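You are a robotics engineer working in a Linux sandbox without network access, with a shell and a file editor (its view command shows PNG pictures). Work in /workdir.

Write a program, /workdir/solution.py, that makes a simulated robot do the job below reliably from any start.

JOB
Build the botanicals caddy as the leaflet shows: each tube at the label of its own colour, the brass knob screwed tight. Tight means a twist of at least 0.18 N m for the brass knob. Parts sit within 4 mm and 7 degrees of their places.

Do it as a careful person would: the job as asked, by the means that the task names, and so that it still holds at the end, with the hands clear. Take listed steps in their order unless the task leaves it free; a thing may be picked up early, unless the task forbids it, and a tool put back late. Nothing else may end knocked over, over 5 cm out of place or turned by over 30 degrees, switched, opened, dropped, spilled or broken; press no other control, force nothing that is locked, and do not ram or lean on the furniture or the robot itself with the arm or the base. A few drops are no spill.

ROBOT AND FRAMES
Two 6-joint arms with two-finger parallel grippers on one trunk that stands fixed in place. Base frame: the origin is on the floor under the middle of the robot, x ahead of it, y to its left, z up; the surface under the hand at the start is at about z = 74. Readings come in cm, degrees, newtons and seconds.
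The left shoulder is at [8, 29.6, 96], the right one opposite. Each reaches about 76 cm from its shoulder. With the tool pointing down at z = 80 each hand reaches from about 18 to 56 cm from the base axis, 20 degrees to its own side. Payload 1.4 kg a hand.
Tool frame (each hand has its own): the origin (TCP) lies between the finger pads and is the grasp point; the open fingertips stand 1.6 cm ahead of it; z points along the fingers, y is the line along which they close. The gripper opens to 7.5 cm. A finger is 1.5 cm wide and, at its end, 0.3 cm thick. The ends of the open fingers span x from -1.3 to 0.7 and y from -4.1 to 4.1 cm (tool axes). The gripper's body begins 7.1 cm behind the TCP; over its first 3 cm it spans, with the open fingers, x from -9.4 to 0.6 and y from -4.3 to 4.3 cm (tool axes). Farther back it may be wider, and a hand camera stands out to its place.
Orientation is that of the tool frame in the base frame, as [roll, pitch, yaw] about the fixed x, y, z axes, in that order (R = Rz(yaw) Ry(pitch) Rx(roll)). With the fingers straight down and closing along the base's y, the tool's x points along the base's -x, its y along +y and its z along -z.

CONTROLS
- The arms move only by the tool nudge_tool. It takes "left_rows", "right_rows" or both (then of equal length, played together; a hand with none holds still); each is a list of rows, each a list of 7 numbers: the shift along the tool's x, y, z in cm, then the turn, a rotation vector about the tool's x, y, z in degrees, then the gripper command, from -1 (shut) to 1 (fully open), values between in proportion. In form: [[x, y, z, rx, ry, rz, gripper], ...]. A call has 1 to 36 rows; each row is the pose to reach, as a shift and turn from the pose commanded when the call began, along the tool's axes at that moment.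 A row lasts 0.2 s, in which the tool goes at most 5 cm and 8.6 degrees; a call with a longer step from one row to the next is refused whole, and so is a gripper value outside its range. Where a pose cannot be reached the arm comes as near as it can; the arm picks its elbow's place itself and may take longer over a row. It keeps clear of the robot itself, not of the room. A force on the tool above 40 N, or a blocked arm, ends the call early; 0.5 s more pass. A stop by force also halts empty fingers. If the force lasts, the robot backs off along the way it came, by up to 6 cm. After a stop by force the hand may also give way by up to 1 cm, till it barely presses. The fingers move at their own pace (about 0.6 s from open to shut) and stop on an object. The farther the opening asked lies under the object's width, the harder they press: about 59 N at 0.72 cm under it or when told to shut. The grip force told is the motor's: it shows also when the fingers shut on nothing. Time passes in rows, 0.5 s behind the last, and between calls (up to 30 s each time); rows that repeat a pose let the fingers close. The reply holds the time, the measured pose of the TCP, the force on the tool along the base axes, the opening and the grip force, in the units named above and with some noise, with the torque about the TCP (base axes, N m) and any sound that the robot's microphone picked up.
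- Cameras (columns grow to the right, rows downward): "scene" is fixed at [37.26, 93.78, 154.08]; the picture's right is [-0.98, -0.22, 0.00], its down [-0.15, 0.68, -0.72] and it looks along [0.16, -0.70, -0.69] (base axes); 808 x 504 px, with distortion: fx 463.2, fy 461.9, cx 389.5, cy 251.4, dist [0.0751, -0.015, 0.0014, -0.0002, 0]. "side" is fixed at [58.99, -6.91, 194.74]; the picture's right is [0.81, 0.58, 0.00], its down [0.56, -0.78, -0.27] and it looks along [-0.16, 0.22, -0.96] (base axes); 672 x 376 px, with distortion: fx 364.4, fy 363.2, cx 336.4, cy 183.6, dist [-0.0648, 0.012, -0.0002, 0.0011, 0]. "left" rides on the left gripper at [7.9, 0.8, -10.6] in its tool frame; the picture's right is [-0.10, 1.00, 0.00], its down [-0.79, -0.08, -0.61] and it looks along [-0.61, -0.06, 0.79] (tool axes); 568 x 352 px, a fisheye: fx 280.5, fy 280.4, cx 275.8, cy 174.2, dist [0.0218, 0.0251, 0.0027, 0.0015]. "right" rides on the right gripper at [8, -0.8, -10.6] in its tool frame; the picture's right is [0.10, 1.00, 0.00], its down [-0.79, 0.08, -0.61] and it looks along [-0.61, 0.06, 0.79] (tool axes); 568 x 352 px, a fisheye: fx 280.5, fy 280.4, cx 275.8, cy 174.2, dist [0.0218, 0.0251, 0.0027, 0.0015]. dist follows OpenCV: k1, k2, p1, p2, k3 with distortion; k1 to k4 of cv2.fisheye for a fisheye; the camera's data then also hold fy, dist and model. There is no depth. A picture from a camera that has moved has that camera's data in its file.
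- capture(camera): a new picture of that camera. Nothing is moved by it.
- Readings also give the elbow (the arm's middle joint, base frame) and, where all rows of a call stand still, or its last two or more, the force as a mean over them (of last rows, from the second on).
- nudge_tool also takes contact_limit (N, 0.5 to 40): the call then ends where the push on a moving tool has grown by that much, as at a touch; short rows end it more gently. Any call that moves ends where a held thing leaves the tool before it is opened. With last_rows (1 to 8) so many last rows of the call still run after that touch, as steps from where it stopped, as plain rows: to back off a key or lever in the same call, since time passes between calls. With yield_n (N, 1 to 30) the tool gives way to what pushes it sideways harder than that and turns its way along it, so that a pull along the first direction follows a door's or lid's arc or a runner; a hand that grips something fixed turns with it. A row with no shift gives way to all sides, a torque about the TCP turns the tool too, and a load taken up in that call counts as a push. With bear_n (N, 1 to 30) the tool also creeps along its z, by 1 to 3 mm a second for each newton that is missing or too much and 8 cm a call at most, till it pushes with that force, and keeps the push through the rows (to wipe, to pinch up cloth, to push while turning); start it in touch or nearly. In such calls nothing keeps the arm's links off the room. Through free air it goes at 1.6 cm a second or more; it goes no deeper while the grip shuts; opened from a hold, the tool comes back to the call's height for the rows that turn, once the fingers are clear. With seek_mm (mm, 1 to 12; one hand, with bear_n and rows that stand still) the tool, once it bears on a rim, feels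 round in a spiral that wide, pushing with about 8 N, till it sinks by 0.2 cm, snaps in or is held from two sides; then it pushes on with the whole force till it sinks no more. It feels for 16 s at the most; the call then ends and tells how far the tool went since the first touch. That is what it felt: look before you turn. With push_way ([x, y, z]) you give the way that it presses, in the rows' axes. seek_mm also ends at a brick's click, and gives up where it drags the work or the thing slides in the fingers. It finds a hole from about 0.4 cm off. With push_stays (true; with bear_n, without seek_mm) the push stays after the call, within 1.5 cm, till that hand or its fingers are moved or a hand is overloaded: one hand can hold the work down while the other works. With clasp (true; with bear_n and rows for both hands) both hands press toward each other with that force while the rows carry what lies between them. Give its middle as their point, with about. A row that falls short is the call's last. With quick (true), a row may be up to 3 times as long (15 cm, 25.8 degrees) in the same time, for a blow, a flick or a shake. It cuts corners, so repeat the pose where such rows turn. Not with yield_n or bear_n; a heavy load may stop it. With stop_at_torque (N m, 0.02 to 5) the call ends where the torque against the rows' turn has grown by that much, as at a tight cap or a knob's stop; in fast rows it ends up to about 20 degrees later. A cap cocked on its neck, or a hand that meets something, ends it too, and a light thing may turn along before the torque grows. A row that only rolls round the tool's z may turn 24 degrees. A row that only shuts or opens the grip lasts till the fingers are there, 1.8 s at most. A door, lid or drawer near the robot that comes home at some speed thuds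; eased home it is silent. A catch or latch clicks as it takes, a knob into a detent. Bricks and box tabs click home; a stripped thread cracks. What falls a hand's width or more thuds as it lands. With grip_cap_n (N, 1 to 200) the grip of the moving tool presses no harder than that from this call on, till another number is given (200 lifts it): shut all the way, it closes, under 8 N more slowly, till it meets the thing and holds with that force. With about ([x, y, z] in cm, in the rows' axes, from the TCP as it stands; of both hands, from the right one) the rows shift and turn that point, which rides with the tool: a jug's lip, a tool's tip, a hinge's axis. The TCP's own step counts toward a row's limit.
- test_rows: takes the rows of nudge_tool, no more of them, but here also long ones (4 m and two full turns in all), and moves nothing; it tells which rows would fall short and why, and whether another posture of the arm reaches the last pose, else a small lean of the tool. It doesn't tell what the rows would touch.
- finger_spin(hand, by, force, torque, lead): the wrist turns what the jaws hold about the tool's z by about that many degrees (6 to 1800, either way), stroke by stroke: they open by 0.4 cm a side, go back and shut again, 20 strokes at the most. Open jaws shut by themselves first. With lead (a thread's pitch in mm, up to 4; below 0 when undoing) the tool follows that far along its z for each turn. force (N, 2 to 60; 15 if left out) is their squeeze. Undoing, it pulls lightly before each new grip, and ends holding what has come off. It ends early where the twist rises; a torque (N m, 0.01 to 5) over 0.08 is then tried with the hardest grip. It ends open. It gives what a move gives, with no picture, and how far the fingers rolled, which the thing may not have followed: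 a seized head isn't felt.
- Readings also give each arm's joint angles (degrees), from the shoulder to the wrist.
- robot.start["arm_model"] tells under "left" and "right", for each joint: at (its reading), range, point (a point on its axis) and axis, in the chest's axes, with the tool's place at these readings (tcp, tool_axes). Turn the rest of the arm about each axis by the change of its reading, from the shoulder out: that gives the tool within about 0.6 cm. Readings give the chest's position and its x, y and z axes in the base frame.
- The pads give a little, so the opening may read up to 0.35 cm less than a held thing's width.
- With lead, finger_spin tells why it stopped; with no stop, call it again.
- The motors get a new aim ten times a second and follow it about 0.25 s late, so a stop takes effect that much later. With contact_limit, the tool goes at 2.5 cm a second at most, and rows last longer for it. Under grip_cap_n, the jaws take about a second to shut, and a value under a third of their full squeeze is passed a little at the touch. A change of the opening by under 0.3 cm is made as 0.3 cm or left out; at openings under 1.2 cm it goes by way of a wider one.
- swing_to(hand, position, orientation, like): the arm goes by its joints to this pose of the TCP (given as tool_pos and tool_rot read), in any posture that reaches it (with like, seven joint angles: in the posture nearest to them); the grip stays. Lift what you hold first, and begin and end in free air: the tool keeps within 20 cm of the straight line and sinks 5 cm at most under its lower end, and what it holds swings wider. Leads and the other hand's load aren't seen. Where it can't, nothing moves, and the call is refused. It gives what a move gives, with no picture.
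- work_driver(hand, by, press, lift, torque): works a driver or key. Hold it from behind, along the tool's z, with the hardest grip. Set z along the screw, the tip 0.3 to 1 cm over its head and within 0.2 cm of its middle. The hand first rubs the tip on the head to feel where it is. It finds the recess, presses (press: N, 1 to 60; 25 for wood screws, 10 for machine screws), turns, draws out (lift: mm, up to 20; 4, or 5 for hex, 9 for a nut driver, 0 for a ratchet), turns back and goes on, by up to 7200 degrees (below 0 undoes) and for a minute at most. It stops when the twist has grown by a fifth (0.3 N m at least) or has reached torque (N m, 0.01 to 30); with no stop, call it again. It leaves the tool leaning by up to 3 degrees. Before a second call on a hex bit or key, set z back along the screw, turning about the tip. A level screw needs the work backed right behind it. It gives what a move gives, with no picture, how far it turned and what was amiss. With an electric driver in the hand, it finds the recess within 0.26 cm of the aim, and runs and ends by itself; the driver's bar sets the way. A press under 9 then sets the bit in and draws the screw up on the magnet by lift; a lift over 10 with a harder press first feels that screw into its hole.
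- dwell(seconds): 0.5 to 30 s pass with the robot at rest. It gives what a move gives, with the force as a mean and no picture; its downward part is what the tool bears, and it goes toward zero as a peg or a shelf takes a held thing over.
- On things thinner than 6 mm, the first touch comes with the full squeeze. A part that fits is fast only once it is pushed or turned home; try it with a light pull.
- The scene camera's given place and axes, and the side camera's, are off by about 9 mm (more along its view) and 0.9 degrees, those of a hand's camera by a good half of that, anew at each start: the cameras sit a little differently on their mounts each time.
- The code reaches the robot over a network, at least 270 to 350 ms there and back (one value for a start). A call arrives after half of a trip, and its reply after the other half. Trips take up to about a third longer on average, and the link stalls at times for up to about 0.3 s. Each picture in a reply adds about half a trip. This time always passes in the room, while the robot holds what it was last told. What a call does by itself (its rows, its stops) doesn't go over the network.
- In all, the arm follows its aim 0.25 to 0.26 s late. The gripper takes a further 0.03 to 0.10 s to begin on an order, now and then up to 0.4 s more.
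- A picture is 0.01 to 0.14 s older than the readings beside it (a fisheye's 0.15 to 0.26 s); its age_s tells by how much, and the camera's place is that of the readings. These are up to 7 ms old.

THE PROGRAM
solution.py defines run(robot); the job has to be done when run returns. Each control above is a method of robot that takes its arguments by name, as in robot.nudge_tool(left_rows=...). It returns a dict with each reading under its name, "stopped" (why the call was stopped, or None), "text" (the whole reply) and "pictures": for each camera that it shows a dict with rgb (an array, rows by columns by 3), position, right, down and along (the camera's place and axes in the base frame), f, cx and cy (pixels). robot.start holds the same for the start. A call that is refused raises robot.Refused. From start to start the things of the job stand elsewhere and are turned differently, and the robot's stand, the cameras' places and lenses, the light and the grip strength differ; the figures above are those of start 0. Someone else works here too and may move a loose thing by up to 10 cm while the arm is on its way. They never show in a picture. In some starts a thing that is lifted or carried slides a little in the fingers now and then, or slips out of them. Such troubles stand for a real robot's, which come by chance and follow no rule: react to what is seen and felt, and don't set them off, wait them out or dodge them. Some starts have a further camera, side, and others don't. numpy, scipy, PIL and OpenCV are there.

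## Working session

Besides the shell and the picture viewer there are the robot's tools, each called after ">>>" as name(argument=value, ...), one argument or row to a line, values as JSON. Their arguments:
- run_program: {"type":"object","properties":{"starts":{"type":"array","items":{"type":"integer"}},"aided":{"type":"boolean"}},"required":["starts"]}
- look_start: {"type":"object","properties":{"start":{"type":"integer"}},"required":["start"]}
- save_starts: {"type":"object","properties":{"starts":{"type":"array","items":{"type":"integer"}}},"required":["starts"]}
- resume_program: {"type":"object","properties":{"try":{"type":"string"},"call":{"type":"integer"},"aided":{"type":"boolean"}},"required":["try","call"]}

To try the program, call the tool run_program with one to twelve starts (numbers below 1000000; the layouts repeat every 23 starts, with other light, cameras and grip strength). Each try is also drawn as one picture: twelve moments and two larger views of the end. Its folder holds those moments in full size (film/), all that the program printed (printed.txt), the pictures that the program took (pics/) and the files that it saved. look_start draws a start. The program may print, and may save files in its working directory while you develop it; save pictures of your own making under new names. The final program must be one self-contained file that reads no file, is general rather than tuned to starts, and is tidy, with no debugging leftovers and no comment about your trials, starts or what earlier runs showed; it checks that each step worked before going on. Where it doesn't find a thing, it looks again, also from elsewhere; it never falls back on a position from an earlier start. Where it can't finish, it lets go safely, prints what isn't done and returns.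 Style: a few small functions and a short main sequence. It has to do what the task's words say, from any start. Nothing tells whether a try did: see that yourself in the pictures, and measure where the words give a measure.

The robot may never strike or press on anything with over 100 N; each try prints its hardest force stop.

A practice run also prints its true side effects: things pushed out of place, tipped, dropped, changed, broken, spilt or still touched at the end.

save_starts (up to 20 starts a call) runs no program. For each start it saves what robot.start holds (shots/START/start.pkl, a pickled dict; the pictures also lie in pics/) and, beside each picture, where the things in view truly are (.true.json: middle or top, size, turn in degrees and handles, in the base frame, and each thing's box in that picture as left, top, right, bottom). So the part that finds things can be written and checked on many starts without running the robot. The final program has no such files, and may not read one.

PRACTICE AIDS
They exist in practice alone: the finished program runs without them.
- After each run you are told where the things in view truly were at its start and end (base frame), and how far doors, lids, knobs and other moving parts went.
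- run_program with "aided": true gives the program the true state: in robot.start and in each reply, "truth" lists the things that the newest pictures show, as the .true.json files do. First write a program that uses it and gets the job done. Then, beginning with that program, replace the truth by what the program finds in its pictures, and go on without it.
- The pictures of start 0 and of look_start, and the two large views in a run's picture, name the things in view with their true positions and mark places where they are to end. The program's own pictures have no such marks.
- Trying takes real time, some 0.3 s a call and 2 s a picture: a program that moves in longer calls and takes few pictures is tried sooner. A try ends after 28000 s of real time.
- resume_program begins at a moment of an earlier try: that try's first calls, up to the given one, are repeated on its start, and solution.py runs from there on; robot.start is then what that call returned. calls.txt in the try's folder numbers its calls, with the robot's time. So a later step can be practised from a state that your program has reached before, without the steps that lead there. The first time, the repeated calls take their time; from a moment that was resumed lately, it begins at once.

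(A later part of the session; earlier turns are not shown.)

```bash
cd /workdir; cat src/a_geometry.py src/b_model.py src/c_arm.py
```

```text
"""Build the botanicals caddy: sleeve, guide plate, sleeve, seven tubes, brass knob.

One Kalman filter holds the errors of the arms, the cameras and the parts' places. It is fed
by fitting the parts' outlines to the pictures, and every move is aimed through it.
Lengths are in cm, angles in degrees, and poses are 4x4 matrices.
"""
from collections import namedtuple
from functools import cache

import cv2
import numpy as np
from numpy.linalg import inv, norm
from scipy.spatial import ConvexHull
from scipy.spatial.transform import Rotation

X, Y, Z = range(3)
TABLE = 74.0

# A part is a stack of drums (radius, bottom, top) on its own z axis, some with a ring of holes.
# The drum numbered `painted` carries its colour; `grip` is the height at which it is held.
Shape = namedtuple("Shape", "drums hole painted grip")
BASE = Shape([(10.0, 0, 2.0), (0.4, 2.0, 14.2)], 1.45, 0, 4.0)
PLATE = Shape([(8.0, 0, 0.6), (1.25, 0.6, 2.4)], 1.45, 0, 2.2)
SLEEVE = Shape([(1.2, 0, 4.2)], 0, 0, 3.2)
TUBE = Shape([(1.0, 0.25, 7.9), (1.3, 8.9, 10.5)], 0, 1, 9.8)
KNOB = Shape([(1.2, 0, 0.55), (0.88, 0.85, 1.7), (1.6, 1.7, 3.1), (1.3, 3.4, 3.45)], 0, 2, 2.6)
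LABELS = ("blue", "red", "yellow", "purple", "green", "pink", "orange")
SECTOR = 360 / len(LABELS)
RING = 5.8
WELLS = RING * np.exp(1j * np.radians(SECTOR * np.arange(len(LABELS))))
BASE_TOP, ROD_TOP = (drum[2] for drum in BASE.drums)
STACK = np.cumsum([BASE_TOP] + [shape.drums[-1][2] for shape in (SLEEVE, PLATE, SLEEVE)])
THREAD_START = ROD_TOP - 0.68
WELL_FLOOR = 0.85

# Ranges of hue, saturation and brightness, taking the table's grey as neutral and as 1.
COLOURS = {"marble": (-180, 180, 0.0, 0.2, 1.2, 9), "bamboo": (28, 62, 0.22, 0.66, 0.3, 9),
           "walnut": (8, 29, 0.2, 0.75, 0, 1.05), "brass": (36, 62, 0.3, 1, 0, 9),
           "blue": (-145, -115, 0.3, 1, 0, 9), "red": (-9, 9, 0.48, 1, 0, 9),
           "yellow": (42, 75, 0.5, 1, 0, 9), "purple": (-104, -65, 0.28, 1, 0, 9),
           "green": (95, 150, 0.2, 1, 0, 9), "pink": (-55, -5, 0.15, 0.52, 0, 9),
           "orange": (16, 35, 0.58, 1, 0.5, 9), "grey": (-180, 180, 0.0, 0.2, 0, 9)}


class Trouble(Exception):
    """A step did not work."""


# ---------------------------------------------------------------- geometry

def shift(x=0.0, y=0.0, z=0.0):
    pose = np.eye(4)
    pose[:3, 3] = x, y, z
    return pose


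def turn(axis, angle):
    pose, i, j = np.eye(4), (axis + 1) % 3, (axis + 2) % 3
    pose[i, i] = pose[j, j] = np.cos(np.radians(angle))
    pose[j, i] = np.sin(np.radians(angle))
    pose[i, j] = -pose[j, i]
    return pose


def to_pose(step):
    """The pose for six numbers: a shift and a rotation vector."""
    pose = shift(*step[:3])
    pose[:3, :3] = cv2.Rodrigues(np.radians(step[3:]))[0]
    return pose


def to_step(pose):
    return np.r_[pose[:3, 3], Rotation.from_matrix(pose[:3, :3]).as_rotvec(degrees=True)]


def carry(pose, points):
    return np.asarray(points) @ pose[:3, :3].T + pose[:3, 3]


def between(start, goal, pace):
    """Poses along the straight way to the goal; the first and last steps are short ones."""
    way, spin = goal[:3, 3] - start[:3, 3], to_step(inv(start) @ goal) * (0, 0, 0, 1, 1, 1)
    count = int(max(norm(way) / pace, norm(spin) / 4.5)) + 1
    shares = np.r_[0.15, 1:count, count - 0.3, count] / count
    return [shift(*way * share) @ start @ to_pose(spin * share) for share in shares]


def bearing(vector):
    return np.degrees(np.arctan2(vector[Y], vector[X]))


def flat(points):
    """The first two coordinates as complex numbers."""
    return points[..., X] + 1j * points[..., Y]


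def raised(spots, height):
    return np.stack([spots.real, spots.imag, np.zeros(spots.shape) + height], -1)


def circle(radius, height, centre=0j):
    """A level circle in short pieces, as rows of middle and extent."""
    count = int(16 + 7 * radius)
    spokes = np.exp(2j * np.pi * np.arange(count) / count)
    return np.c_[raised(centre + radius * spokes, height), raised(2j * np.pi * radius * spokes / count, 0)]


def line(start, end, spacing=0.4):
    """A straight line in short pieces, as rows of middle and extent."""
    way = np.subtract(end, start)
    count = int(norm(way) / spacing) + 1
    points = start + np.outer((np.arange(count) + 0.5) / count, way)
    return np.c_[points, np.tile(way / count, (count, 1))]


# ---------------------------------------------------------------- what is known

SPINS = [turn(Z, SECTOR * step / 6) for step in range(6 * len(WELLS))]


class Belief:
    """Mean and covariance of all the small unknown errors."""

    def __init__(self):
        self.mean, self.cov = np.zeros(0), np.zeros((0, 0))

    def add(self, sigma):
        slot = len(self.mean) + np.arange(len(sigma))
        self.mean, self.cov = np.pad(self.mean, (0, len(slot))), np.pad(self.cov, (0, len(slot)))
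        self.fade(slot, 0, sigma)
        return slot

    @property
    def state(self):
        return self.mean, self.cov

    @state.setter
    def state(self, state):
        self.mean, self.cov = state

    def fade(self, slot, keep, sigma):
        """Keep a share of these errors and add fresh doubt to them."""
        scale = np.ones(len(self.mean))
        scale[slot] = keep
        self.mean, self.cov = self.mean * scale, self.cov * np.outer(scale, scale)
        self.cov[slot, slot] += np.square(sigma)

    def mix(self, slot, matrix):
        """Replace these errors by sums of each other."""
        change = np.eye(len(self.mean))
        change[np.ix_(slot, slot)] = matrix
        self.mean, self.cov = change @ self.mean, change @ self.cov @ change.T


class Frame:
    """A pose, free or riding on a parent, that is known up to an error in the belief."""
    freedom = np.ones(6)

    def __init__(self, belief, anchor=None, sigma=np.zeros(6), parent=None):
        self.belief, self.anchor, self.parent = belief, anchor, parent
        self.slot = belief.add(sigma)

    def put(self, anchor, sigma=np.zeros(6), parent=None):
        self.anchor, self.parent = anchor, parent
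        self.belief.fade(self.slot, 0, self.freedom * sigma)

    def doubt(self, sigma):
        self.belief.fade(self.slot, 1, self.freedom * sigma)

    def slots(self):
        return np.r_[self.slot, self.parent.slots()] if self.parent else self.slot

    def pose(self, errors=None):
        errors = self.belief.mean if errors is None else errors
        own = self.anchor @ to_pose(errors[self.slot])
        return self.parent.pose(errors) @ own if self.parent else own


class Part(Frame):
    def __init__(self, belief, name, shape, colour):
        super().__init__(belief)
        self.name, self.shape, self.colour = name, shape, colour
        self.girth = next(2 * radius for radius, _, top in shape.drums if top > shape.grip)
        self.middle = np.array([0, 0, shape.drums[-1][2] / 2])
        self.freedom = np.r_[np.ones(5), bool(shape.hole)]
        self.spins = SPINS[::6] if shape.hole else SPINS
        self.seat = self.mouths = self.last = None

    def assign(self, seat, *mouths):
        """Give the part its place on the base, and the parts and heights where it meets a rod or hole."""
        self.seat, self.mouths = seat, [(guide, height - seat[Z, 3]) for guide, height in mouths]

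    def located(self):
        return self.anchor is not None and (self.parent or self).anchor is not None

    def lose(self):
        if self.located():
            self.last = self.pose()
        self.put(None)

    def renumber(self, wells):
        """Turn the part's axes on by so many wells, with all that is known about it."""
        change = turn(Z, SECTOR * wells)
        self.belief.mix(self.slot, np.kron(np.eye(2), change[:3, :3].T))
        self.anchor = self.anchor @ change

    def level(self, sigma):
        """A doubt along and about the base frame's axes, in the part's own."""
        return (np.reshape(sigma, (2, 3)) @ self.pose()[:3, :3] ** 2).ravel()

    def outline(self, eye):
        """The part's edges for an eye at this place, all in the part's own axes."""
        edges = []
        for radius, bottom, top in self.shape.drums:
            edges += [circle(radius, bottom), circle(radius - 0.03, top)]
            graze = np.arccos(min(radius / abs(flat(eye)), 1))
            for spot in radius * np.exp(1j * (np.angle(flat(eye)) + np.array([graze, -graze]))):
                edges.append(line(raised(spot, bottom), raised(spot, top)))
        top = self.shape.drums[0][2]
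        for well in WELLS if self.shape.hole else ():
            edges.append(circle(self.shape.hole, top - 0.1, well))
            if self.shape is PLATE:
                edges.append(circle(self.shape.hole, 0, well))
            else:
                label = raised(np.array([7.8 - 2.2j, 9.3 - 2.2j, 9.3 + 2.2j, 7.8 + 2.2j]) * well / RING, top)
                edges += [line(label[k - 1], label[k], 0.7) for k in range(4)]
        return np.vstack(edges)

    def hides(self, eye, points):
        """Which of the points lie behind this part."""
        local = inv(self.pose())
        points = carry(local, points)
        rays = carry(local, eye) - points + 1e-9
        start, way = flat(points), flat(rays)
        hidden = np.zeros(len(points), bool)
        for radius, bottom, top in self.shape.drums:
            span = np.sort([(z - points[:, Z]) / rays[:, Z] for z in (bottom + 0.02, top - 0.11)], 0).clip(0, 1)
            hit = (span[1] > span[0]) & (abs(start + way * np.clip(-(start / way).real, *span)) < radius - 0.05)
            if radius > RING:
                ends = (start + way * span)[..., None]
                hit &= ~(abs(ends - WELLS) < self.shape.hole + 0.03).all(0).any(1)
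            hidden |= hit
        return hidden

    def skin(self, pose=None):
        """Points all over the part, to keep the hands away from."""
        rings = [circle(radius, z)[:, :3] for outer, bottom, top in self.shape.drums
                 for radius in np.arange(outer, 0, -2.0)
                 for z in np.linspace(top, bottom, int((top - bottom) / 1.2) + 1)]
        return carry(self.pose() if pose is None else pose, np.vstack(rings)[::3])


class Fingers(Frame):
    """The fingers' edges, which tell how a hand's camera sits on its mount."""
    EDGES = ([(-0.644, 0, 1.4), (-1.266, 0, 0.7), (-1.876, 0, 0), (-2.834, 0, -1.5), (-4.158, 0, -3.5)],
             [(0.6, 0.239, 1.3), (0.6, 0.466, 0), (0.6, 0.699, -1.3), (0.6, 1.408, -3), (0.6, 2.076, -4.6)],
             [(0.449, 0.05, 1.6), (0.449, 0.25, 1.6)])

    def outline(self, _eye):
        chains = [np.add(chain, (0, self.parent.width / 2, 0)) * (1, side, 1)
                  for chain in self.EDGES for side in (1, -1)]
        return np.vstack([line(a, b, 0.15) for chain in chains for a, b in zip(chain, chain[1:])])


# ---------------------------------------------------------------- the arms

LINKS = ((Z, shift(2, 0, 0)), (Y, shift(z=26.4)), (Y, shift(z=25.22)),
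         (Y, shift(z=7.4)), (X, shift()), (Z, shift(4.4, 0, 16.65)))
JOINT_RANGE = np.array([(-140, -80, 14, -70, -82, -112), (140, 112, 150, 97, 82, 112)])
PAD = shift(-0.2, 0, 0.5)
OPEN = 7.5
CRUISE = TABLE + 16.5
FRICTION = np.array([0.3, 0.7, 0.55, 0.4, 0.35, 0.25])
# How far a joint may be from its reading: a fixed offset, sag per metre of lever,
# play with its last direction, and a rest that changes from pose to pose.
JOINT_DOUBT = np.array([(0.6, 0.7, 0.7, 2.2, 2.2, 2.6), (0.0, 1.0, 0.7, 2.5, 2.0, 0.5),
                        (0.15, 0.02, 0.02, 0.05, 0.06, 0.06), (0.03, 0.04, 0.04, 0.12, 0.12, 0.12)])
SHOULDER_DOUBT = (0.6, 0.5, 0.25, 0.25, 0.6, 0)


def box(xs, ys, zs):
    return [(x, y, z) for x in xs for y in ys for z in zs]


@cache
def hand_blocks(width):
    """Corners of convex blocks that cover a hand: finger ends and roots, body, wrist, camera."""
    tip, waist = box((0.6, -0.6), (0, 0.3), [1.6]), box((0.6, -2.9), (0, 0.7), [-1.3])
    end = tip + box([-1.9], (0, 0.3), [0]) + waist
    root = waist + box((0.6, -3.0), (0, 2.8), [-6.3]) + box((0.6, -6.6), (0, 1.0), [-7.1])
    fingers = [np.add(block, (0, width / 2, 0)) * (1, side, 1) for block in (end, root) for side in (1, -1)]
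    return fingers + [np.array(block) for block in (
        box((-9.4, 0.8), (-4.5, 4.5), (-7.1, -13)), box((-8.5, 0.5), (-5, 5), (-13, -26)),
        box((0, 9.2), (-2.5, 2.5), (-9.8, -12.3)))]


@cache
def hand_faces(width):
    return [ConvexHull(block).equations for block in hand_blocks(width)]


def hand_gaps(points, width):
    """How far points, given in the tool's axes, are from the hand."""
    return np.min([(faces[:, :3] @ points.T + faces[:, 3:]).max(0) for faces in hand_faces(width)], 0)


def chain(joints):
    """The poses of an arm's links, from its shoulder out to the tool."""
    poses = [np.eye(4)]
    for (axis, link), angle in zip(LINKS, joints):
        poses.append(poses[-1] @ turn(axis, angle) @ link)
    return poses


def solve(pose):
    """The joint angles that give the tool this pose from the shoulder."""
    wrist = (pose @ inv(LINKS[5][1]))[:3, 3]
    plane = turn(Z, -bearing(wrist))[:3, :3]
    wrist, axes = plane @ wrist, plane @ pose[:3, :3]
    pitch = np.arctan2(axes[X, Z], axes[Z, Z]) % (2 * np.pi)
    upper, fore, last = (link[Z, 3] for _, link in LINKS[1:4])
    reach = wrist[Z] + 1j * (wrist[X] - LINKS[0][1][X, 3]) - last * np.exp(1j * pitch)
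    elbow = np.arccos(np.clip((abs(reach) ** 2 - upper ** 2 - fore ** 2) / (2 * upper * fore), -1, 1))
    lean = np.angle(reach / (upper + fore * np.exp(1j * elbow)))
    return np.degrees([np.arctan2(plane[X, Y], plane[X, X]), lean, elbow, pitch - lean - elbow,
                       -np.arcsin(axes[Y, Z].clip(-1, 1)), np.arctan2(axes[Y, X], axes[Y, Y])])


class Arm:
    def __init__(self, robot, side, belief):
        self.robot, self.side, self.belief = robot, side, belief
        self.outward = 1 if side == "left" else -1
        self.shoulder = np.add(robot.start["chest position"], (6, 30 * self.outward, 0))
        self.mount = Frame(belief, shift(*self.shoulder), SHOULDER_DOUBT)
        self.slot = belief.add(JOINT_DOUBT.ravel())
        self.joints, self.way = None, np.zeros(6)
        self.lag = np.array([-FRICTION, FRICTION])
        self.read(robot.start)
        self.command, self.opening = self.joints, OPEN
        self.hold, self.load = Frame(belief, PAD, parent=self), None
        self.balks = []  # postures in which the present step has failed

    def read(self, reply):
        pose = shift(*reply[self.side + "_tool_pos"])
        pose[:3, :3] = Rotation.from_euler("xyz", reply[self.side + "_tool_rot"], degrees=True).as_matrix()
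        joints = solve(inv(self.mount.anchor) @ pose)
        if self.joints is not None:
            moved = joints - self.joints
            self.way = np.clip(self.way + moved / 0.2, -1, 1)
            keep = np.exp(-norm(moved) / 40)
            self.belief.fade(self.slot[-6:], keep, JOINT_DOUBT[-1] * np.sqrt(1 - keep ** 2))
        self.joints, self.width, self.reply = joints, reply[self.side + "_width"], reply
        poses = chain(joints)
        weight = carry(poses[-1], (-3, 0, -10))
        self.levers = np.array([np.cross(weight - pose[:3, 3], (0, 0, -0.01)) @ pose[:3, axis]
                                for pose, (axis, _) in zip(poses, LINKS)])

    def slots(self):
        return np.r_[self.slot, self.mount.slot]

    def faults(self, errors):
        """By how much the joints truly stand off their readings."""
        causes = [np.ones(6), self.levers - (0, 0.35, 0.2, 0, 0, 0), self.way, np.ones(6)]
        return (errors[self.slot].reshape(-1, 6) * causes).sum(0)

    def pose(self, errors=None):
        errors = self.belief.mean if errors is None else errors
        return self.mount.pose(errors) @ chain(self.joints + self.faults(errors))[-1]

    def angles(self, pose):
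        """The joints' readings at which the tool truly has this pose."""
        return solve(inv(self.mount.pose()) @ pose) - self.faults(self.belief.mean)

    def hides(self, eye, points):
        """Which of the points lie behind this hand, leaving out its camera."""
        local = inv(self.pose())
        points, eye = carry(local, points), carry(local, eye)
        hidden = np.zeros(len(points), bool)
        for faces in hand_faces(self.width)[:-1]:
            gap = points @ faces[:, :3].T + faces[:, 3] - 0.15
            rate = (eye - points) @ faces[:, :3].T + 1e-9
            enter = np.where(rate < 0, -gap / rate, 0).max(1)
            hidden |= enter < np.where(rate > 0, -gap / rate, 1).min(1)
        return hidden

    def twist(self):
        """The torque on the tool about the vertical, in N m."""
        return self.reply[self.side + "_moment"][Z]

    def send(self, commands, **options):
        """Play joint commands, a row each, and tell whether all of them ran."""
        for first in range(0, len(commands), 36):
            batch, back = commands[first:first + 36], inv(chain(self.command)[-1])
            rows = [[*to_step(back @ chain(row)[-1]), 2 * self.opening / OPEN - 1] for row in batch]
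            self.read(self.robot.nudge_tool(**{self.side + "_rows": np.array(rows).tolist()}, **options))
            cut = self.reply["stopped"] or "out of reach" in self.reply["text"]
            self.command = self.joints if cut else batch[-1]
            if self.load and self.width < 1.5:
                raise Trouble(f"the {self.load.name} is not in the fingers")
            if cut:
                return False
        return True

    def drive(self, aims, free=True, **options):
        """Bring the joints to these readings, leading each by the lag that friction gives it.

        The lags are learnt from moves that end in free air.
        """
        last, lead, way, commands = self.joints, self.command - self.joints, np.zeros(6), []
        for aim in aims:
            moving = abs(aim - last) > 0.05
            way, last = np.where(moving, aim - last, way), np.where(moving, aim, last)
            lead = lead + (np.select([way < 0, way > 0], self.lag, lead) - lead).clip(-1, 1)
            commands.append(last + lead)
        done = self.send(commands, **options)
        if done and free:
            seen = (self.command - self.joints).clip(-2.5, 2.5)
            self.lag += 0.85 * (seen - self.lag) * [way < 0, way > 0]
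        return done

    def follow(self, poses, **options):
        return self.drive([self.angles(pose) for pose in poses], **options)

    def move(self, goal, pace=1.0, **options):
        return self.follow(between(self.pose(), goal, pace), **options)

    def trim(self, frame, spot, within=0.05):
        """Bring a frame that rides on the hand over a spot, with the wrist alone, which moves finest."""
        for _ in range(4):
            miss = (spot - frame.pose()[:3, 3])[:2]
            if norm(miss) < within:
                break
            sweeps = [np.cross(pose[:3, axis], frame.pose()[:3, 3] - self.shoulder - pose[:3, 3])[:2]
                      for pose, axis in zip(chain(self.joints)[3:], (Y, X))]
            change = np.degrees(np.linalg.lstsq(np.transpose(sweeps), miss, rcond=0.1)[0]).clip(-2, 2)
            self.drive([self.joints + np.r_[0, 0, 0, change, 0]] * 2)

    def grip(self, opening):
        self.opening = opening
        self.send([self.command])

    def take(self, part):
        """Shut the fingers on the part. The pads centre it and square it to themselves."""
        held = inv(self.pose() @ PAD) @ part.pose() @ shift(z=part.shape.grip)
        held[Y, 3] = 0
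        squaring = to_pose(np.r_[0, 0, 0, np.degrees(np.cross(held[:3, Z], held[:3, Z] * (1, 0, 1)))])
        self.hold.put(PAD, (0.12, 0.02, 0.12, 0.7, 1.0, 1.0), self)
        part.put(squaring @ held @ shift(z=-part.shape.grip), parent=self.hold)
        self.load, self.origin = part, part.pose()
        self.grip(0)

    def grasp(self):
        """The tool's pose in the axes of the part that it holds."""
        return inv(self.load.pose()) @ self.pose()

    def overhead(self, pose):
        """The pose lifted till hand and load pass over everything, tipped up if that is out of reach."""
        corners = np.vstack(hand_blocks(self.width))
        if self.load:
            corners = np.r_[corners, carry(inv(self.pose()), self.load.skin())]
        heading = turn(Z, bearing(pose[:3, 3] - self.shoulder))
        for tip in range(0, 25, 3):
            high = pose.copy()
            high[:3, :3] = (heading @ turn(Y, -tip) @ heading.T @ pose)[:3, :3]
            high[Z, 3] += max(CRUISE - carry(high, corners)[:, Z].min(), 0)
            joints = self.angles(high)
            if joints[2] > 24 and joints[3] < 92:
                break
        return high

    def travel(self, goal):
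        """Go up, across and down to the goal."""
        stops = [self.pose(), self.overhead(self.pose()), self.overhead(goal), goal]
        if not self.follow([pose for a, b in zip(stops, stops[1:]) for pose in between(a, b, 2.5)]):
            raise Trouble(f"the {self.side} arm was stopped on its way")

    def strain(self, pose, width, obstacles, rise=0):
        """What a pose and a rise from it cost: little where easy and clear, infinity where impossible."""
        if rise:
            return self.strain(pose, width, obstacles) + self.strain(shift(z=rise) @ pose, width, obstacles)
        joints = self.angles(pose)
        if (joints < JOINT_RANGE[0]).any() or (joints > JOINT_RANGE[1]).any():
            return np.inf
        room = min(hand_gaps(carry(inv(pose), obstacles), width).min(),
                   carry(pose, np.vstack(hand_blocks(width)))[:, Z].min() - TABLE)
        if room < 0.1:
            return np.inf
        elbow = max(50 - joints[2], joints[2] - 125, 0)
        return (norm([elbow / 15, joints[4] / 40, joints[5] / 60, max(1.3 - room, 0) / 0.3]) ** 2
                + sum(4 * np.exp(-(norm(joints - balk) / 30) ** 2) for balk in self.balks))
```

```bash
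cd /workdir; cat src/d_vision.py src/e_world.py
```

```text
# ---------------------------------------------------------------- seeing

TABLE_TOP = np.arange(16, 86, 0.4)[:, None] + 1j * np.arange(-56, 68, 0.4)
STIFFNESS = 0.15  # matched edges that an error of one standard deviation has to gain
SEEN = 0.28  # the share of its edges that a part has to show


def sample(field, pixels):
    pixels = np.atleast_2d(pixels).astype(np.complex64)
    return cv2.remap(field, pixels.real.copy(), pixels.imag.copy(), cv2.INTER_LINEAR)


def twists(frame):
    """How a frame shifts and turns, in the base frame, with each of the errors."""
    errors, back = frame.belief.mean, inv(frame.pose())
    columns = np.zeros((6, len(errors)))
    for index in frame.slots():
        change = frame.pose(errors + 1e-4 * (np.arange(len(errors)) == index)) @ back * 1e4
        columns[:, index] = change[(0, 1, 2, 2, 0, 1), (3, 3, 3, 1, 2, 0)]
    return columns


class View:
    """One picture. Pixels are complex numbers: column + 1j * row."""

    def __init__(self, camera, picture):
        self.camera, self.lens = camera, picture
        self.image = cv2.GaussianBlur(np.asarray(picture["rgb"], np.float32), (0, 0), 0.6)
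        slope = (cv2.Sobel(self.image, -1, 1, 0) + 1j * cv2.Sobel(self.image, -1, 0, 1)) / 8
        tensor = (slope ** 2).sum(2)
        tensor /= abs(tensor) + 12 + 4 * np.median(abs(tensor))
        self.grain = np.dstack([tensor.real, tensor.imag])
        table = self.pixels(raised(TABLE_TOP[::8, ::8].ravel(), TABLE))
        shades = sample(self.image, table[self.shows(table)] if self.shows(table).any() else table)[0] + 1
        plain = np.ptp(shades, axis=1) / shades.max(1) + 0.5 * (abs(shades[:, 1] - 150) > 75)
        self.grey = np.median(shades[plain <= max(plain.min(), 0.25)], 0)
        self.hsv = cv2.cvtColor(self.image / self.grey, cv2.COLOR_RGB2HSV)
        self.hsv[..., 0] = (self.hsv[..., 0] + 180) % 360 - 180

    def pixels(self, points):
        points = carry(inv(self.camera.pose()), points)
        lens, k, spot = self.lens, np.r_[self.lens.get("dist", ()), np.zeros(5)], flat(points) + 1e-9
        angle = np.arctan2(abs(spot), points[..., Z])
        if lens.get("model") == "fisheye":
            spot *= angle * np.polyval([*k[3::-1], 1], np.minimum(angle, 1.3) ** 2) / abs(spot)
        else:
            spot *= np.tan(np.minimum(angle, 1.4)) / abs(spot)
            square, skew = np.minimum(abs(spot) ** 2, 2), k[3] + 1j * k[2]
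            spot *= np.polyval([k[4], k[1], k[0], 1], square) + 2 * (spot * skew.conjugate()).real
            spot += skew * square
        return spot.real * lens["f"] + lens["cx"] + 1j * (spot.imag * lens.get("fy", lens["f"]) + lens["cy"])

    def tinted(self, colour, points, fade=1.0):
        """Whether the picture has this colour, perhaps faded, at each of these points, from 0 to 1."""
        low, high = np.multiply(COLOURS[colour][::2], (1, fade, fade ** 3)), COLOURS[colour][1::2]
        return sample(np.float32(((self.hsv >= low) & (self.hsv <= high)).all(2)), self.pixels(points))

    def shows(self, pixels):
        rows, columns = self.image.shape[:2]
        return (abs(pixels.real - columns / 2) < columns / 2 - 5) & (abs(pixels.imag - rows / 2) < rows / 2 - 5)

    def trace(self, outline):
        """An outline's pixels, its pieces' extents, and how the pixels move as it shifts and turns."""
        points, extents = outline[:, :3], outline[:, 3:]
        pixels, *nudged = self.pixels(points + 0.01 * np.eye(4, 3, -1)[:, None])
        slopes = (nudged - pixels).T * 100
        return pixels, (slopes * extents).sum(1), np.c_[slopes, np.cross(points, slopes)]

    def match(self, pixels, normals, blur=0.5):
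        """How well the picture's edges run along each of these pixels, from -1 to 1."""
        return (flat(sample(cv2.GaussianBlur(self.grain, (0, 0), blur), pixels)) / normals ** 2).real

    def search(self, pixels, normals, motion, weights):
        """The likeliest step, in standard deviations of each motion, that lays the pixels on edges."""
        some = slice(0, None, len(pixels) // 300 + 1)
        pixels, normals, motion, weights = pixels[some], normals[some], motion[some], weights[some] * some.step
        _, sizes, modes = np.linalg.svd(np.r_[motion.real, motion.imag] / np.sqrt(len(pixels)), False)
        sizes, modes, chance, best = sizes[:8] + 1e-3, modes[:8], np.random.default_rng(0), np.zeros((1, 8))
        radius = 1.4 * sizes[0]
        while radius > 0.6:
            count, blur = 4000 if radius > 6 else 800, max(radius / 7, 0.7)
            tries = best[np.arange(count) % len(best)]
            tries[len(best):] += chance.normal(size=(count - len(best), 8)) * np.minimum(radius / sizes, 1.4)
            score = self.match(pixels + tries @ (modes @ motion.T), normals, blur) @ weights * np.hypot(1, blur)
            best = tries[np.argsort(STIFFNESS * (tries ** 2).sum(1) - score)[:40]]
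            radius *= 0.55
        return best[0] @ modes

    def edges(self, pixels, normals, reach):
        """How far along each normal the next clear edge lies, and whether there is one."""
        steps = np.arange(-reach - 1, reach + 1.1, 0.25)
        strip = sample(self.image, pixels[:, None] + normals[:, None] * steps)
        slope, steps = norm(strip[:, 6:] - strip[:, :-6], axis=2), steps[4:-4]
        before, here, after = slope[:, :-2], slope[:, 1:-1], slope[:, 2:]
        peaks = np.where((here >= before) & (here > after) & (here > 7), here / (1 + (2 * steps / reach) ** 2), 0)
        pick = np.arange(len(pixels)), peaks.argmax(1)
        fine = (before - after)[pick] / np.minimum((before - 2 * here + after)[pick], -1e-6) / 8
        return steps[pick[1]] + fine.clip(-0.2, 0.2), peaks[pick] > 0


# How a part may shift and turn unseen: on the table, in the fingers, in its seat, out of its seat.
NUDGE = np.array([0.5, 0.5, 0, 0, 0, 2.5])
SLIDE = np.array([0.6, 0.12, 0.6, 1.25, 6, 1.25])
WOBBLE = np.array([0.03, 0.03, 0, 0.2, 0.2, 1.5])
JOLT = np.array([0.5, 0.5, 0.5, 4, 4, 2.5])
SWIVEL = 8  # how far the plate may turn on the rod, leaning the tubes with it
HOLDER_FLOOR, HOLDER_TOP = 0.6, 2.6


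class World:
    """The arms, cameras and parts, and the looking that keeps the belief about them true."""

    def __init__(self, robot):
        self.robot, self.belief = robot, Belief()
        self.arms = {side: Arm(robot, side, self.belief) for side in ("left", "right")}
        self.cameras = {}
        for name, picture in robot.start["pictures"].items():
            pose, arm = shift(*picture["position"]), self.arms.get(name)
            axes = np.transpose([picture["right"], picture["down"], picture["along"]])
            pose[:3, :3] = Rotation.from_matrix(axes).as_matrix()
            if arm:
                self.cameras[name] = Frame(self.belief, inv(arm.pose()) @ pose, np.full(6, 0.5), arm)
            else:
                self.cameras[name] = Frame(self.belief, pose, (1.0, 1.0, 1.5, 0.9, 0.9, 0.9))
        self.base = Part(self.belief, "base", BASE, "marble")
        self.plate = Part(self.belief, "guide plate", PLATE, "bamboo")
        self.sleeves = [Part(self.belief, "sleeve", SLEEVE, "walnut") for _ in range(2)]
        self.tubes = [Part(self.belief, colour + " tube", TUBE, colour) for colour in LABELS]
        self.knob = Part(self.belief, "knob", KNOB, "brass")
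        self.parts = [self.base, self.plate, *self.tubes, *self.sleeves, self.knob]
        self.fixtures = [circle(10.5, height, flat(arm.shoulder))[::3, :3]
                         for arm in self.arms.values() for height in TABLE + np.arange(2, 23, 2)]

    def other(self, arm):
        return self.arms["right" if arm.side == "left" else "left"]

    def known(self):
        return [part for part in self.parts if part.located()]

    def riders(self, part):
        return [other for other in self.known() if other.parent is part]

    def capture(self, *names):
        replies = {name: self.robot.capture(camera=name) for name in names}
        for arm in self.arms.values():
            arm.read(replies.get(arm.side, replies[names[0]]))
        return [View(self.cameras[name], reply["pictures"][name]) for name, reply in replies.items()]

    def capture_all(self):
        return self.capture(*sorted(self.cameras, key=lambda name: name in self.arms))

    def in_sight(self, view, points):
        eye, clear = view.camera.pose()[:3, 3], view.shows(view.pixels(points))
        for thing in [*self.arms.values(), *self.known()]:
            clear[clear] = ~thing.hides(eye, points[clear])
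        return clear

    def outline(self, view, parts):
        """The visible edges of these parts, and for each point the number of its part."""
        edges = [part.outline((inv(part.pose()) @ view.camera.pose())[:3, 3]) for part in parts]
        owners = np.repeat(range(len(parts)), [len(rows) for rows in edges])
        edges = np.vstack([np.c_[carry(part.pose(), rows[:, :3]), rows[:, 3:] @ part.pose()[:3, :3].T]
                           for part, rows in zip(parts, edges)])
        clear = self.in_sight(view, edges[:, :3]) | isinstance(parts[0], Fingers)
        return edges[clear], owners[clear]

    def paint(self, view, part):
        """How far the part shows its own colour where it is thought to be, from 0 to 1."""
        if part not in self.parts[1:] or part.parent not in (None, self.base):
            return 1
        radius, bottom, top = part.shape.drums[part.shape.painted]
        middle = (bottom + top) / 2
        spots = circle(4, top) if radius > RING else np.r_[circle(0.6 * radius, top), circle(radius, middle)]
        spots, centre = carry(part.pose(), spots[:, :3]), carry(part.pose(), (0, 0, middle))
        spots = spots[self.in_sight(view, spots)]
        return min(3 * view.tinted(part.colour, 0.7 * spots + 0.3 * centre, 0.7).mean(), 1) if len(spots) > 3 else 0.7

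    def fit(self, view, parts):
        """Fit the parts together to the view; the belief takes the fit in only where it is good.

        Tells the share of their edges that match and the weight of that evidence, or zeros.
        """
        prior, cov = self.belief.state
        sizes, modes = np.linalg.eigh(cov)
        root = (modes * np.sqrt(abs(sizes)))[:, sizes > 1e-8]
        effects = (np.array([twists(part) for part in parts]) - twists(view.camera)) @ root
        for reach in (None, 2.5, 2.0, 1.5):
            outline, owners = self.outline(view, parts)
            if len(outline) < 15:
                break
            pixels, extents, motion = view.trace(outline)
            normals, scale = 1j * np.exp(1j * np.angle(extents)), abs(motion[:, :3]).mean(1)
            weights = abs(extents) / np.sqrt(40 + np.bincount(owners, abs(extents)))[owners]
            motion = np.vstack([motion[owners == index] @ effect for index, effect in enumerate(effects)])
            if reach is None:
                step = view.search(pixels, normals, motion, weights)
            else:
                offsets, found = view.edges(pixels, normals, reach)
                slopes = (motion / normals[:, None]).real
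                trust = weights * found / (1 + (2.5 * offsets / reach) ** 2) / (0.4 + 0.02 * scale) ** 2
                spread = inv(np.eye(len(step)) + slopes.T * trust @ slopes)
                step = spread @ (slopes.T * trust) @ (offsets + slopes @ step)
            self.belief.mean = prior + root @ step
        else:
            evidence = view.match(pixels, normals)[0] @ weights * self.paint(view, parts[0]) - STIFFNESS * step @ step
            if evidence >= SEEN * weights.sum() + 0.5:
                self.belief.cov = root @ spread @ root.T
                return evidence / weights.sum(), evidence
        self.belief.mean = prior
        return 0, 0

    def loosen(self, part, share):
        """Allow for so much of the ways in which a part and what sits on it may have moved."""
        if part.parent is None:
            part.doubt(share * part.level(NUDGE))
        elif part.parent is self.base:
            part.doubt(share * JOLT)
        else:
            part.parent.doubt(share * SLIDE)
        swivel = np.zeros(len(self.belief.mean))
        for rider in self.riders(part):
            rider.doubt(WOBBLE)
            swivel[rider.slot[3:]] = np.r_[-rider.anchor[:2, 3] / RING, rider is self.plate] @ rider.anchor[:3, :3]
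        self.belief.cov = self.belief.cov + np.outer(swivel, swivel) * (share * SWIVEL) ** 2

    def track(self, views, part):
        """Follow a part and what sits on it, still or shifted a little, and tell whether it is seen."""
        before, tries = self.belief.state, []
        for share, handicap, order in ((0.04, 0, 1), (1, 2, 1), (1, 2, -1))[:len(views) + 1]:
            self.belief.state = before
            self.loosen(part, share)
            if evidence := sum(self.fit(view, [part, *self.riders(part)])[1] for view in views[::order]):
                tries.append((evidence - handicap, self.belief.state))
        _, self.belief.state = max(tries, key=lambda entry: entry[0], default=(0, before))
        return bool(tries)

    def look(self, cameras, *parts):
        """Take pictures and follow these parts in them."""
        views = self.capture(*cameras)
        for part in parts:
            if not self.track(views, part):
                raise Trouble(f"the {part.name} is not where it should be")
        return views

    def ground(self, part):
        """The height of what the part may rest on, all over the table."""
        heights = np.full(TABLE_TOP.shape, TABLE)
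        for disc in (self.base, self.plate):
            if part.last is not None and not part.shape.hole and disc.located():
                (radius, _, top), centre = disc.shape.drums[0], disc.pose()[:3, 3]
                heights[abs(TABLE_TOP - flat(centre)) < radius] = centre[Z] + top
        return heights

    def patches(self, views, part, height):
        """Votes and places of the lone patches of the part's colour, so high over the ground."""
        radius, level, votes = part.shape.drums[part.shape.painted][0], raised(TABLE_TOP, self.ground(part) + height), 0
        steps = np.arange(-int(2.5 * radius + 8), int(2.5 * radius + 9)) * 0.4
        beyond = abs(steps[:, None] + 1j * steps) - radius
        inside, around = (np.float32(zone) / zone.sum() for zone in (beyond < 0, abs(beyond - 2.2) < 1))
        for view in views:
            patch = view.tinted(part.colour, level)
            lone = (cv2.filter2D(patch, -1, inside) - 1.8 * cv2.filter2D(patch, -1, around)).clip(0, 1)
            votes += lone * (1 if part.shape is TUBE else cv2.filter2D(view.tinted("grey", level), -1, around) ** 2)
        if part.last is not None:
            votes *= np.exp(-abs(TABLE_TOP - flat(part.last[:, 3])) / 60)
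        for _ in range(6):
            peak = np.unravel_index(votes.argmax(), votes.shape)
            if votes[peak] > 0.08:
                yield votes[peak], level[peak]
            votes[abs(TABLE_TOP - TABLE_TOP[peak]) < radius + 1] = 0

    def guesses(self, views, part):
        """Votes, pose, doubt and parent for each way that the part may rest; once lost, it may have fallen."""
        marker, lift = (self.plate, STACK[1]) if self.plate.parent is part else (part, 0)
        radius, bottom, top = marker.shape.drums[marker.shape.painted]
        mark, fallen = lift + (bottom + top) / 2, part.last is not None and part is not self.base
        sigma = np.array((2, 2, 0.05, 0.05, 0.05, 18) if part.shape.hole else (0.6, 0.6, 0.05, 0.3, 0.3, 12))
        sigma += fallen * JOLT * (0, 0, 1, 1, 1, 0)
        postures = [(mark + HOLDER_FLOOR * (part.shape is TUBE), 0, [0 if part.last is None else bearing(part.last[:, X])])]
        if fallen and not part.shape.hole:
            postures.append((radius, 90, range(90, 270 if part.shape is SLEEVE else 450, 30)))
        if fallen and part is self.knob:
            postures.append((2 * part.middle[Z] - mark, 180, [0]))
        for height, pitch, headings in postures:
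            for votes, spot in self.patches(views, marker, height):
                for heading in headings:
                    yield votes, shift(*spot) @ turn(Z, heading) @ turn(Y, pitch) @ shift(z=-mark), sigma, None
        if fallen and part.seat is not None and self.base.located():
            yield 0.5, part.seat, sigma * (0.1, 0.1, 0.5, 0.5, 0.5, 1), self.base

    def crowded(self, part):
        """Whether the part would stand on the table where another one does."""
        middle = carry(part.pose(), part.middle)
        return part.skin()[:, Z].min() < TABLE + 1.2 and any(
            abs(flat(carry(other.pose(), other.middle) - middle)) < other.shape.drums[0][0] + 0.7
            for other in self.known() if other is not part and other.parent is None)

    def find(self, views, part):
        """Look for the part all over the table; it counts as found where two views show it."""
        part.lose()
        before, best = self.belief.state, (1.0, None, None, self.belief.state)
        pivot = np.eye(6)
        pivot[(X, Y), (4, 3)] = np.radians((-part.shape.grip, part.shape.grip))
        for votes, guess, sigma, parent in list(self.guesses(views, part)):
            self.belief.state = before
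            part.put(guess, parent=parent)
            part.doubt(part.level(sigma))
            self.belief.mix(part.slot, pivot)
            matches = [match for view in views if (match := self.fit(view, [part])[0])]
            if len(matches) > 1 and sum(matches) + votes > best[0] and (parent or not self.crowded(part)):
                best = sum(matches) + votes, guess, parent, self.belief.state
        _, part.anchor, part.parent, self.belief.state = best
        if part is self.base and part.anchor is not None and not self.read_labels(views):
            part.anchor = None

    def read_labels(self, views):
        """Turn the base's axes so that its wells lie at the labels in their order, if these are clear."""
        strip = np.add.outer((8.1, 8.55, 9.0), 1j * np.linspace(-2, 2, 9)).ravel()
        spots = carry(self.base.pose(), raised(np.outer(WELLS / RING, strip).ravel(), BASE_TOP))
        tints = 0
        for view in views:
            hue, depth, _ = cv2.cvtColor(sample(view.image, view.pixels(spots)) / view.grey, cv2.COLOR_RGB2HSV)[0].T
            tints += (np.exp(1j * np.radians(hue)) * depth * self.in_sight(view, spots)).reshape(len(WELLS), -1).mean(1)
        wanted = np.exp(1j * np.radians([np.mean(COLOURS[colour][:2]) for colour in LABELS]))
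        votes = [np.vdot(wanted - wanted.mean(), np.roll(tints, -step)).real for step in range(len(WELLS))]
        self.base.renumber(np.argmax(votes))
        return max(votes) > 1.3 * sorted(votes)[-2] + 0.1

    def obstacles(self, arm, *but):
        """Points on everything that this arm has to keep clear of, with room around the other hand."""
        around = np.array(box(range(-12, 13, 2), range(-10, 11, 2), range(-28, 5, 2)))
        around = around[abs(hand_gaps(around, OPEN) - 1.5) < 1]
        parts = [part.skin() for part in self.known() if part not in but]
        return np.vstack([carry(self.other(arm).pose(), around), *parts, *self.fixtures])
```

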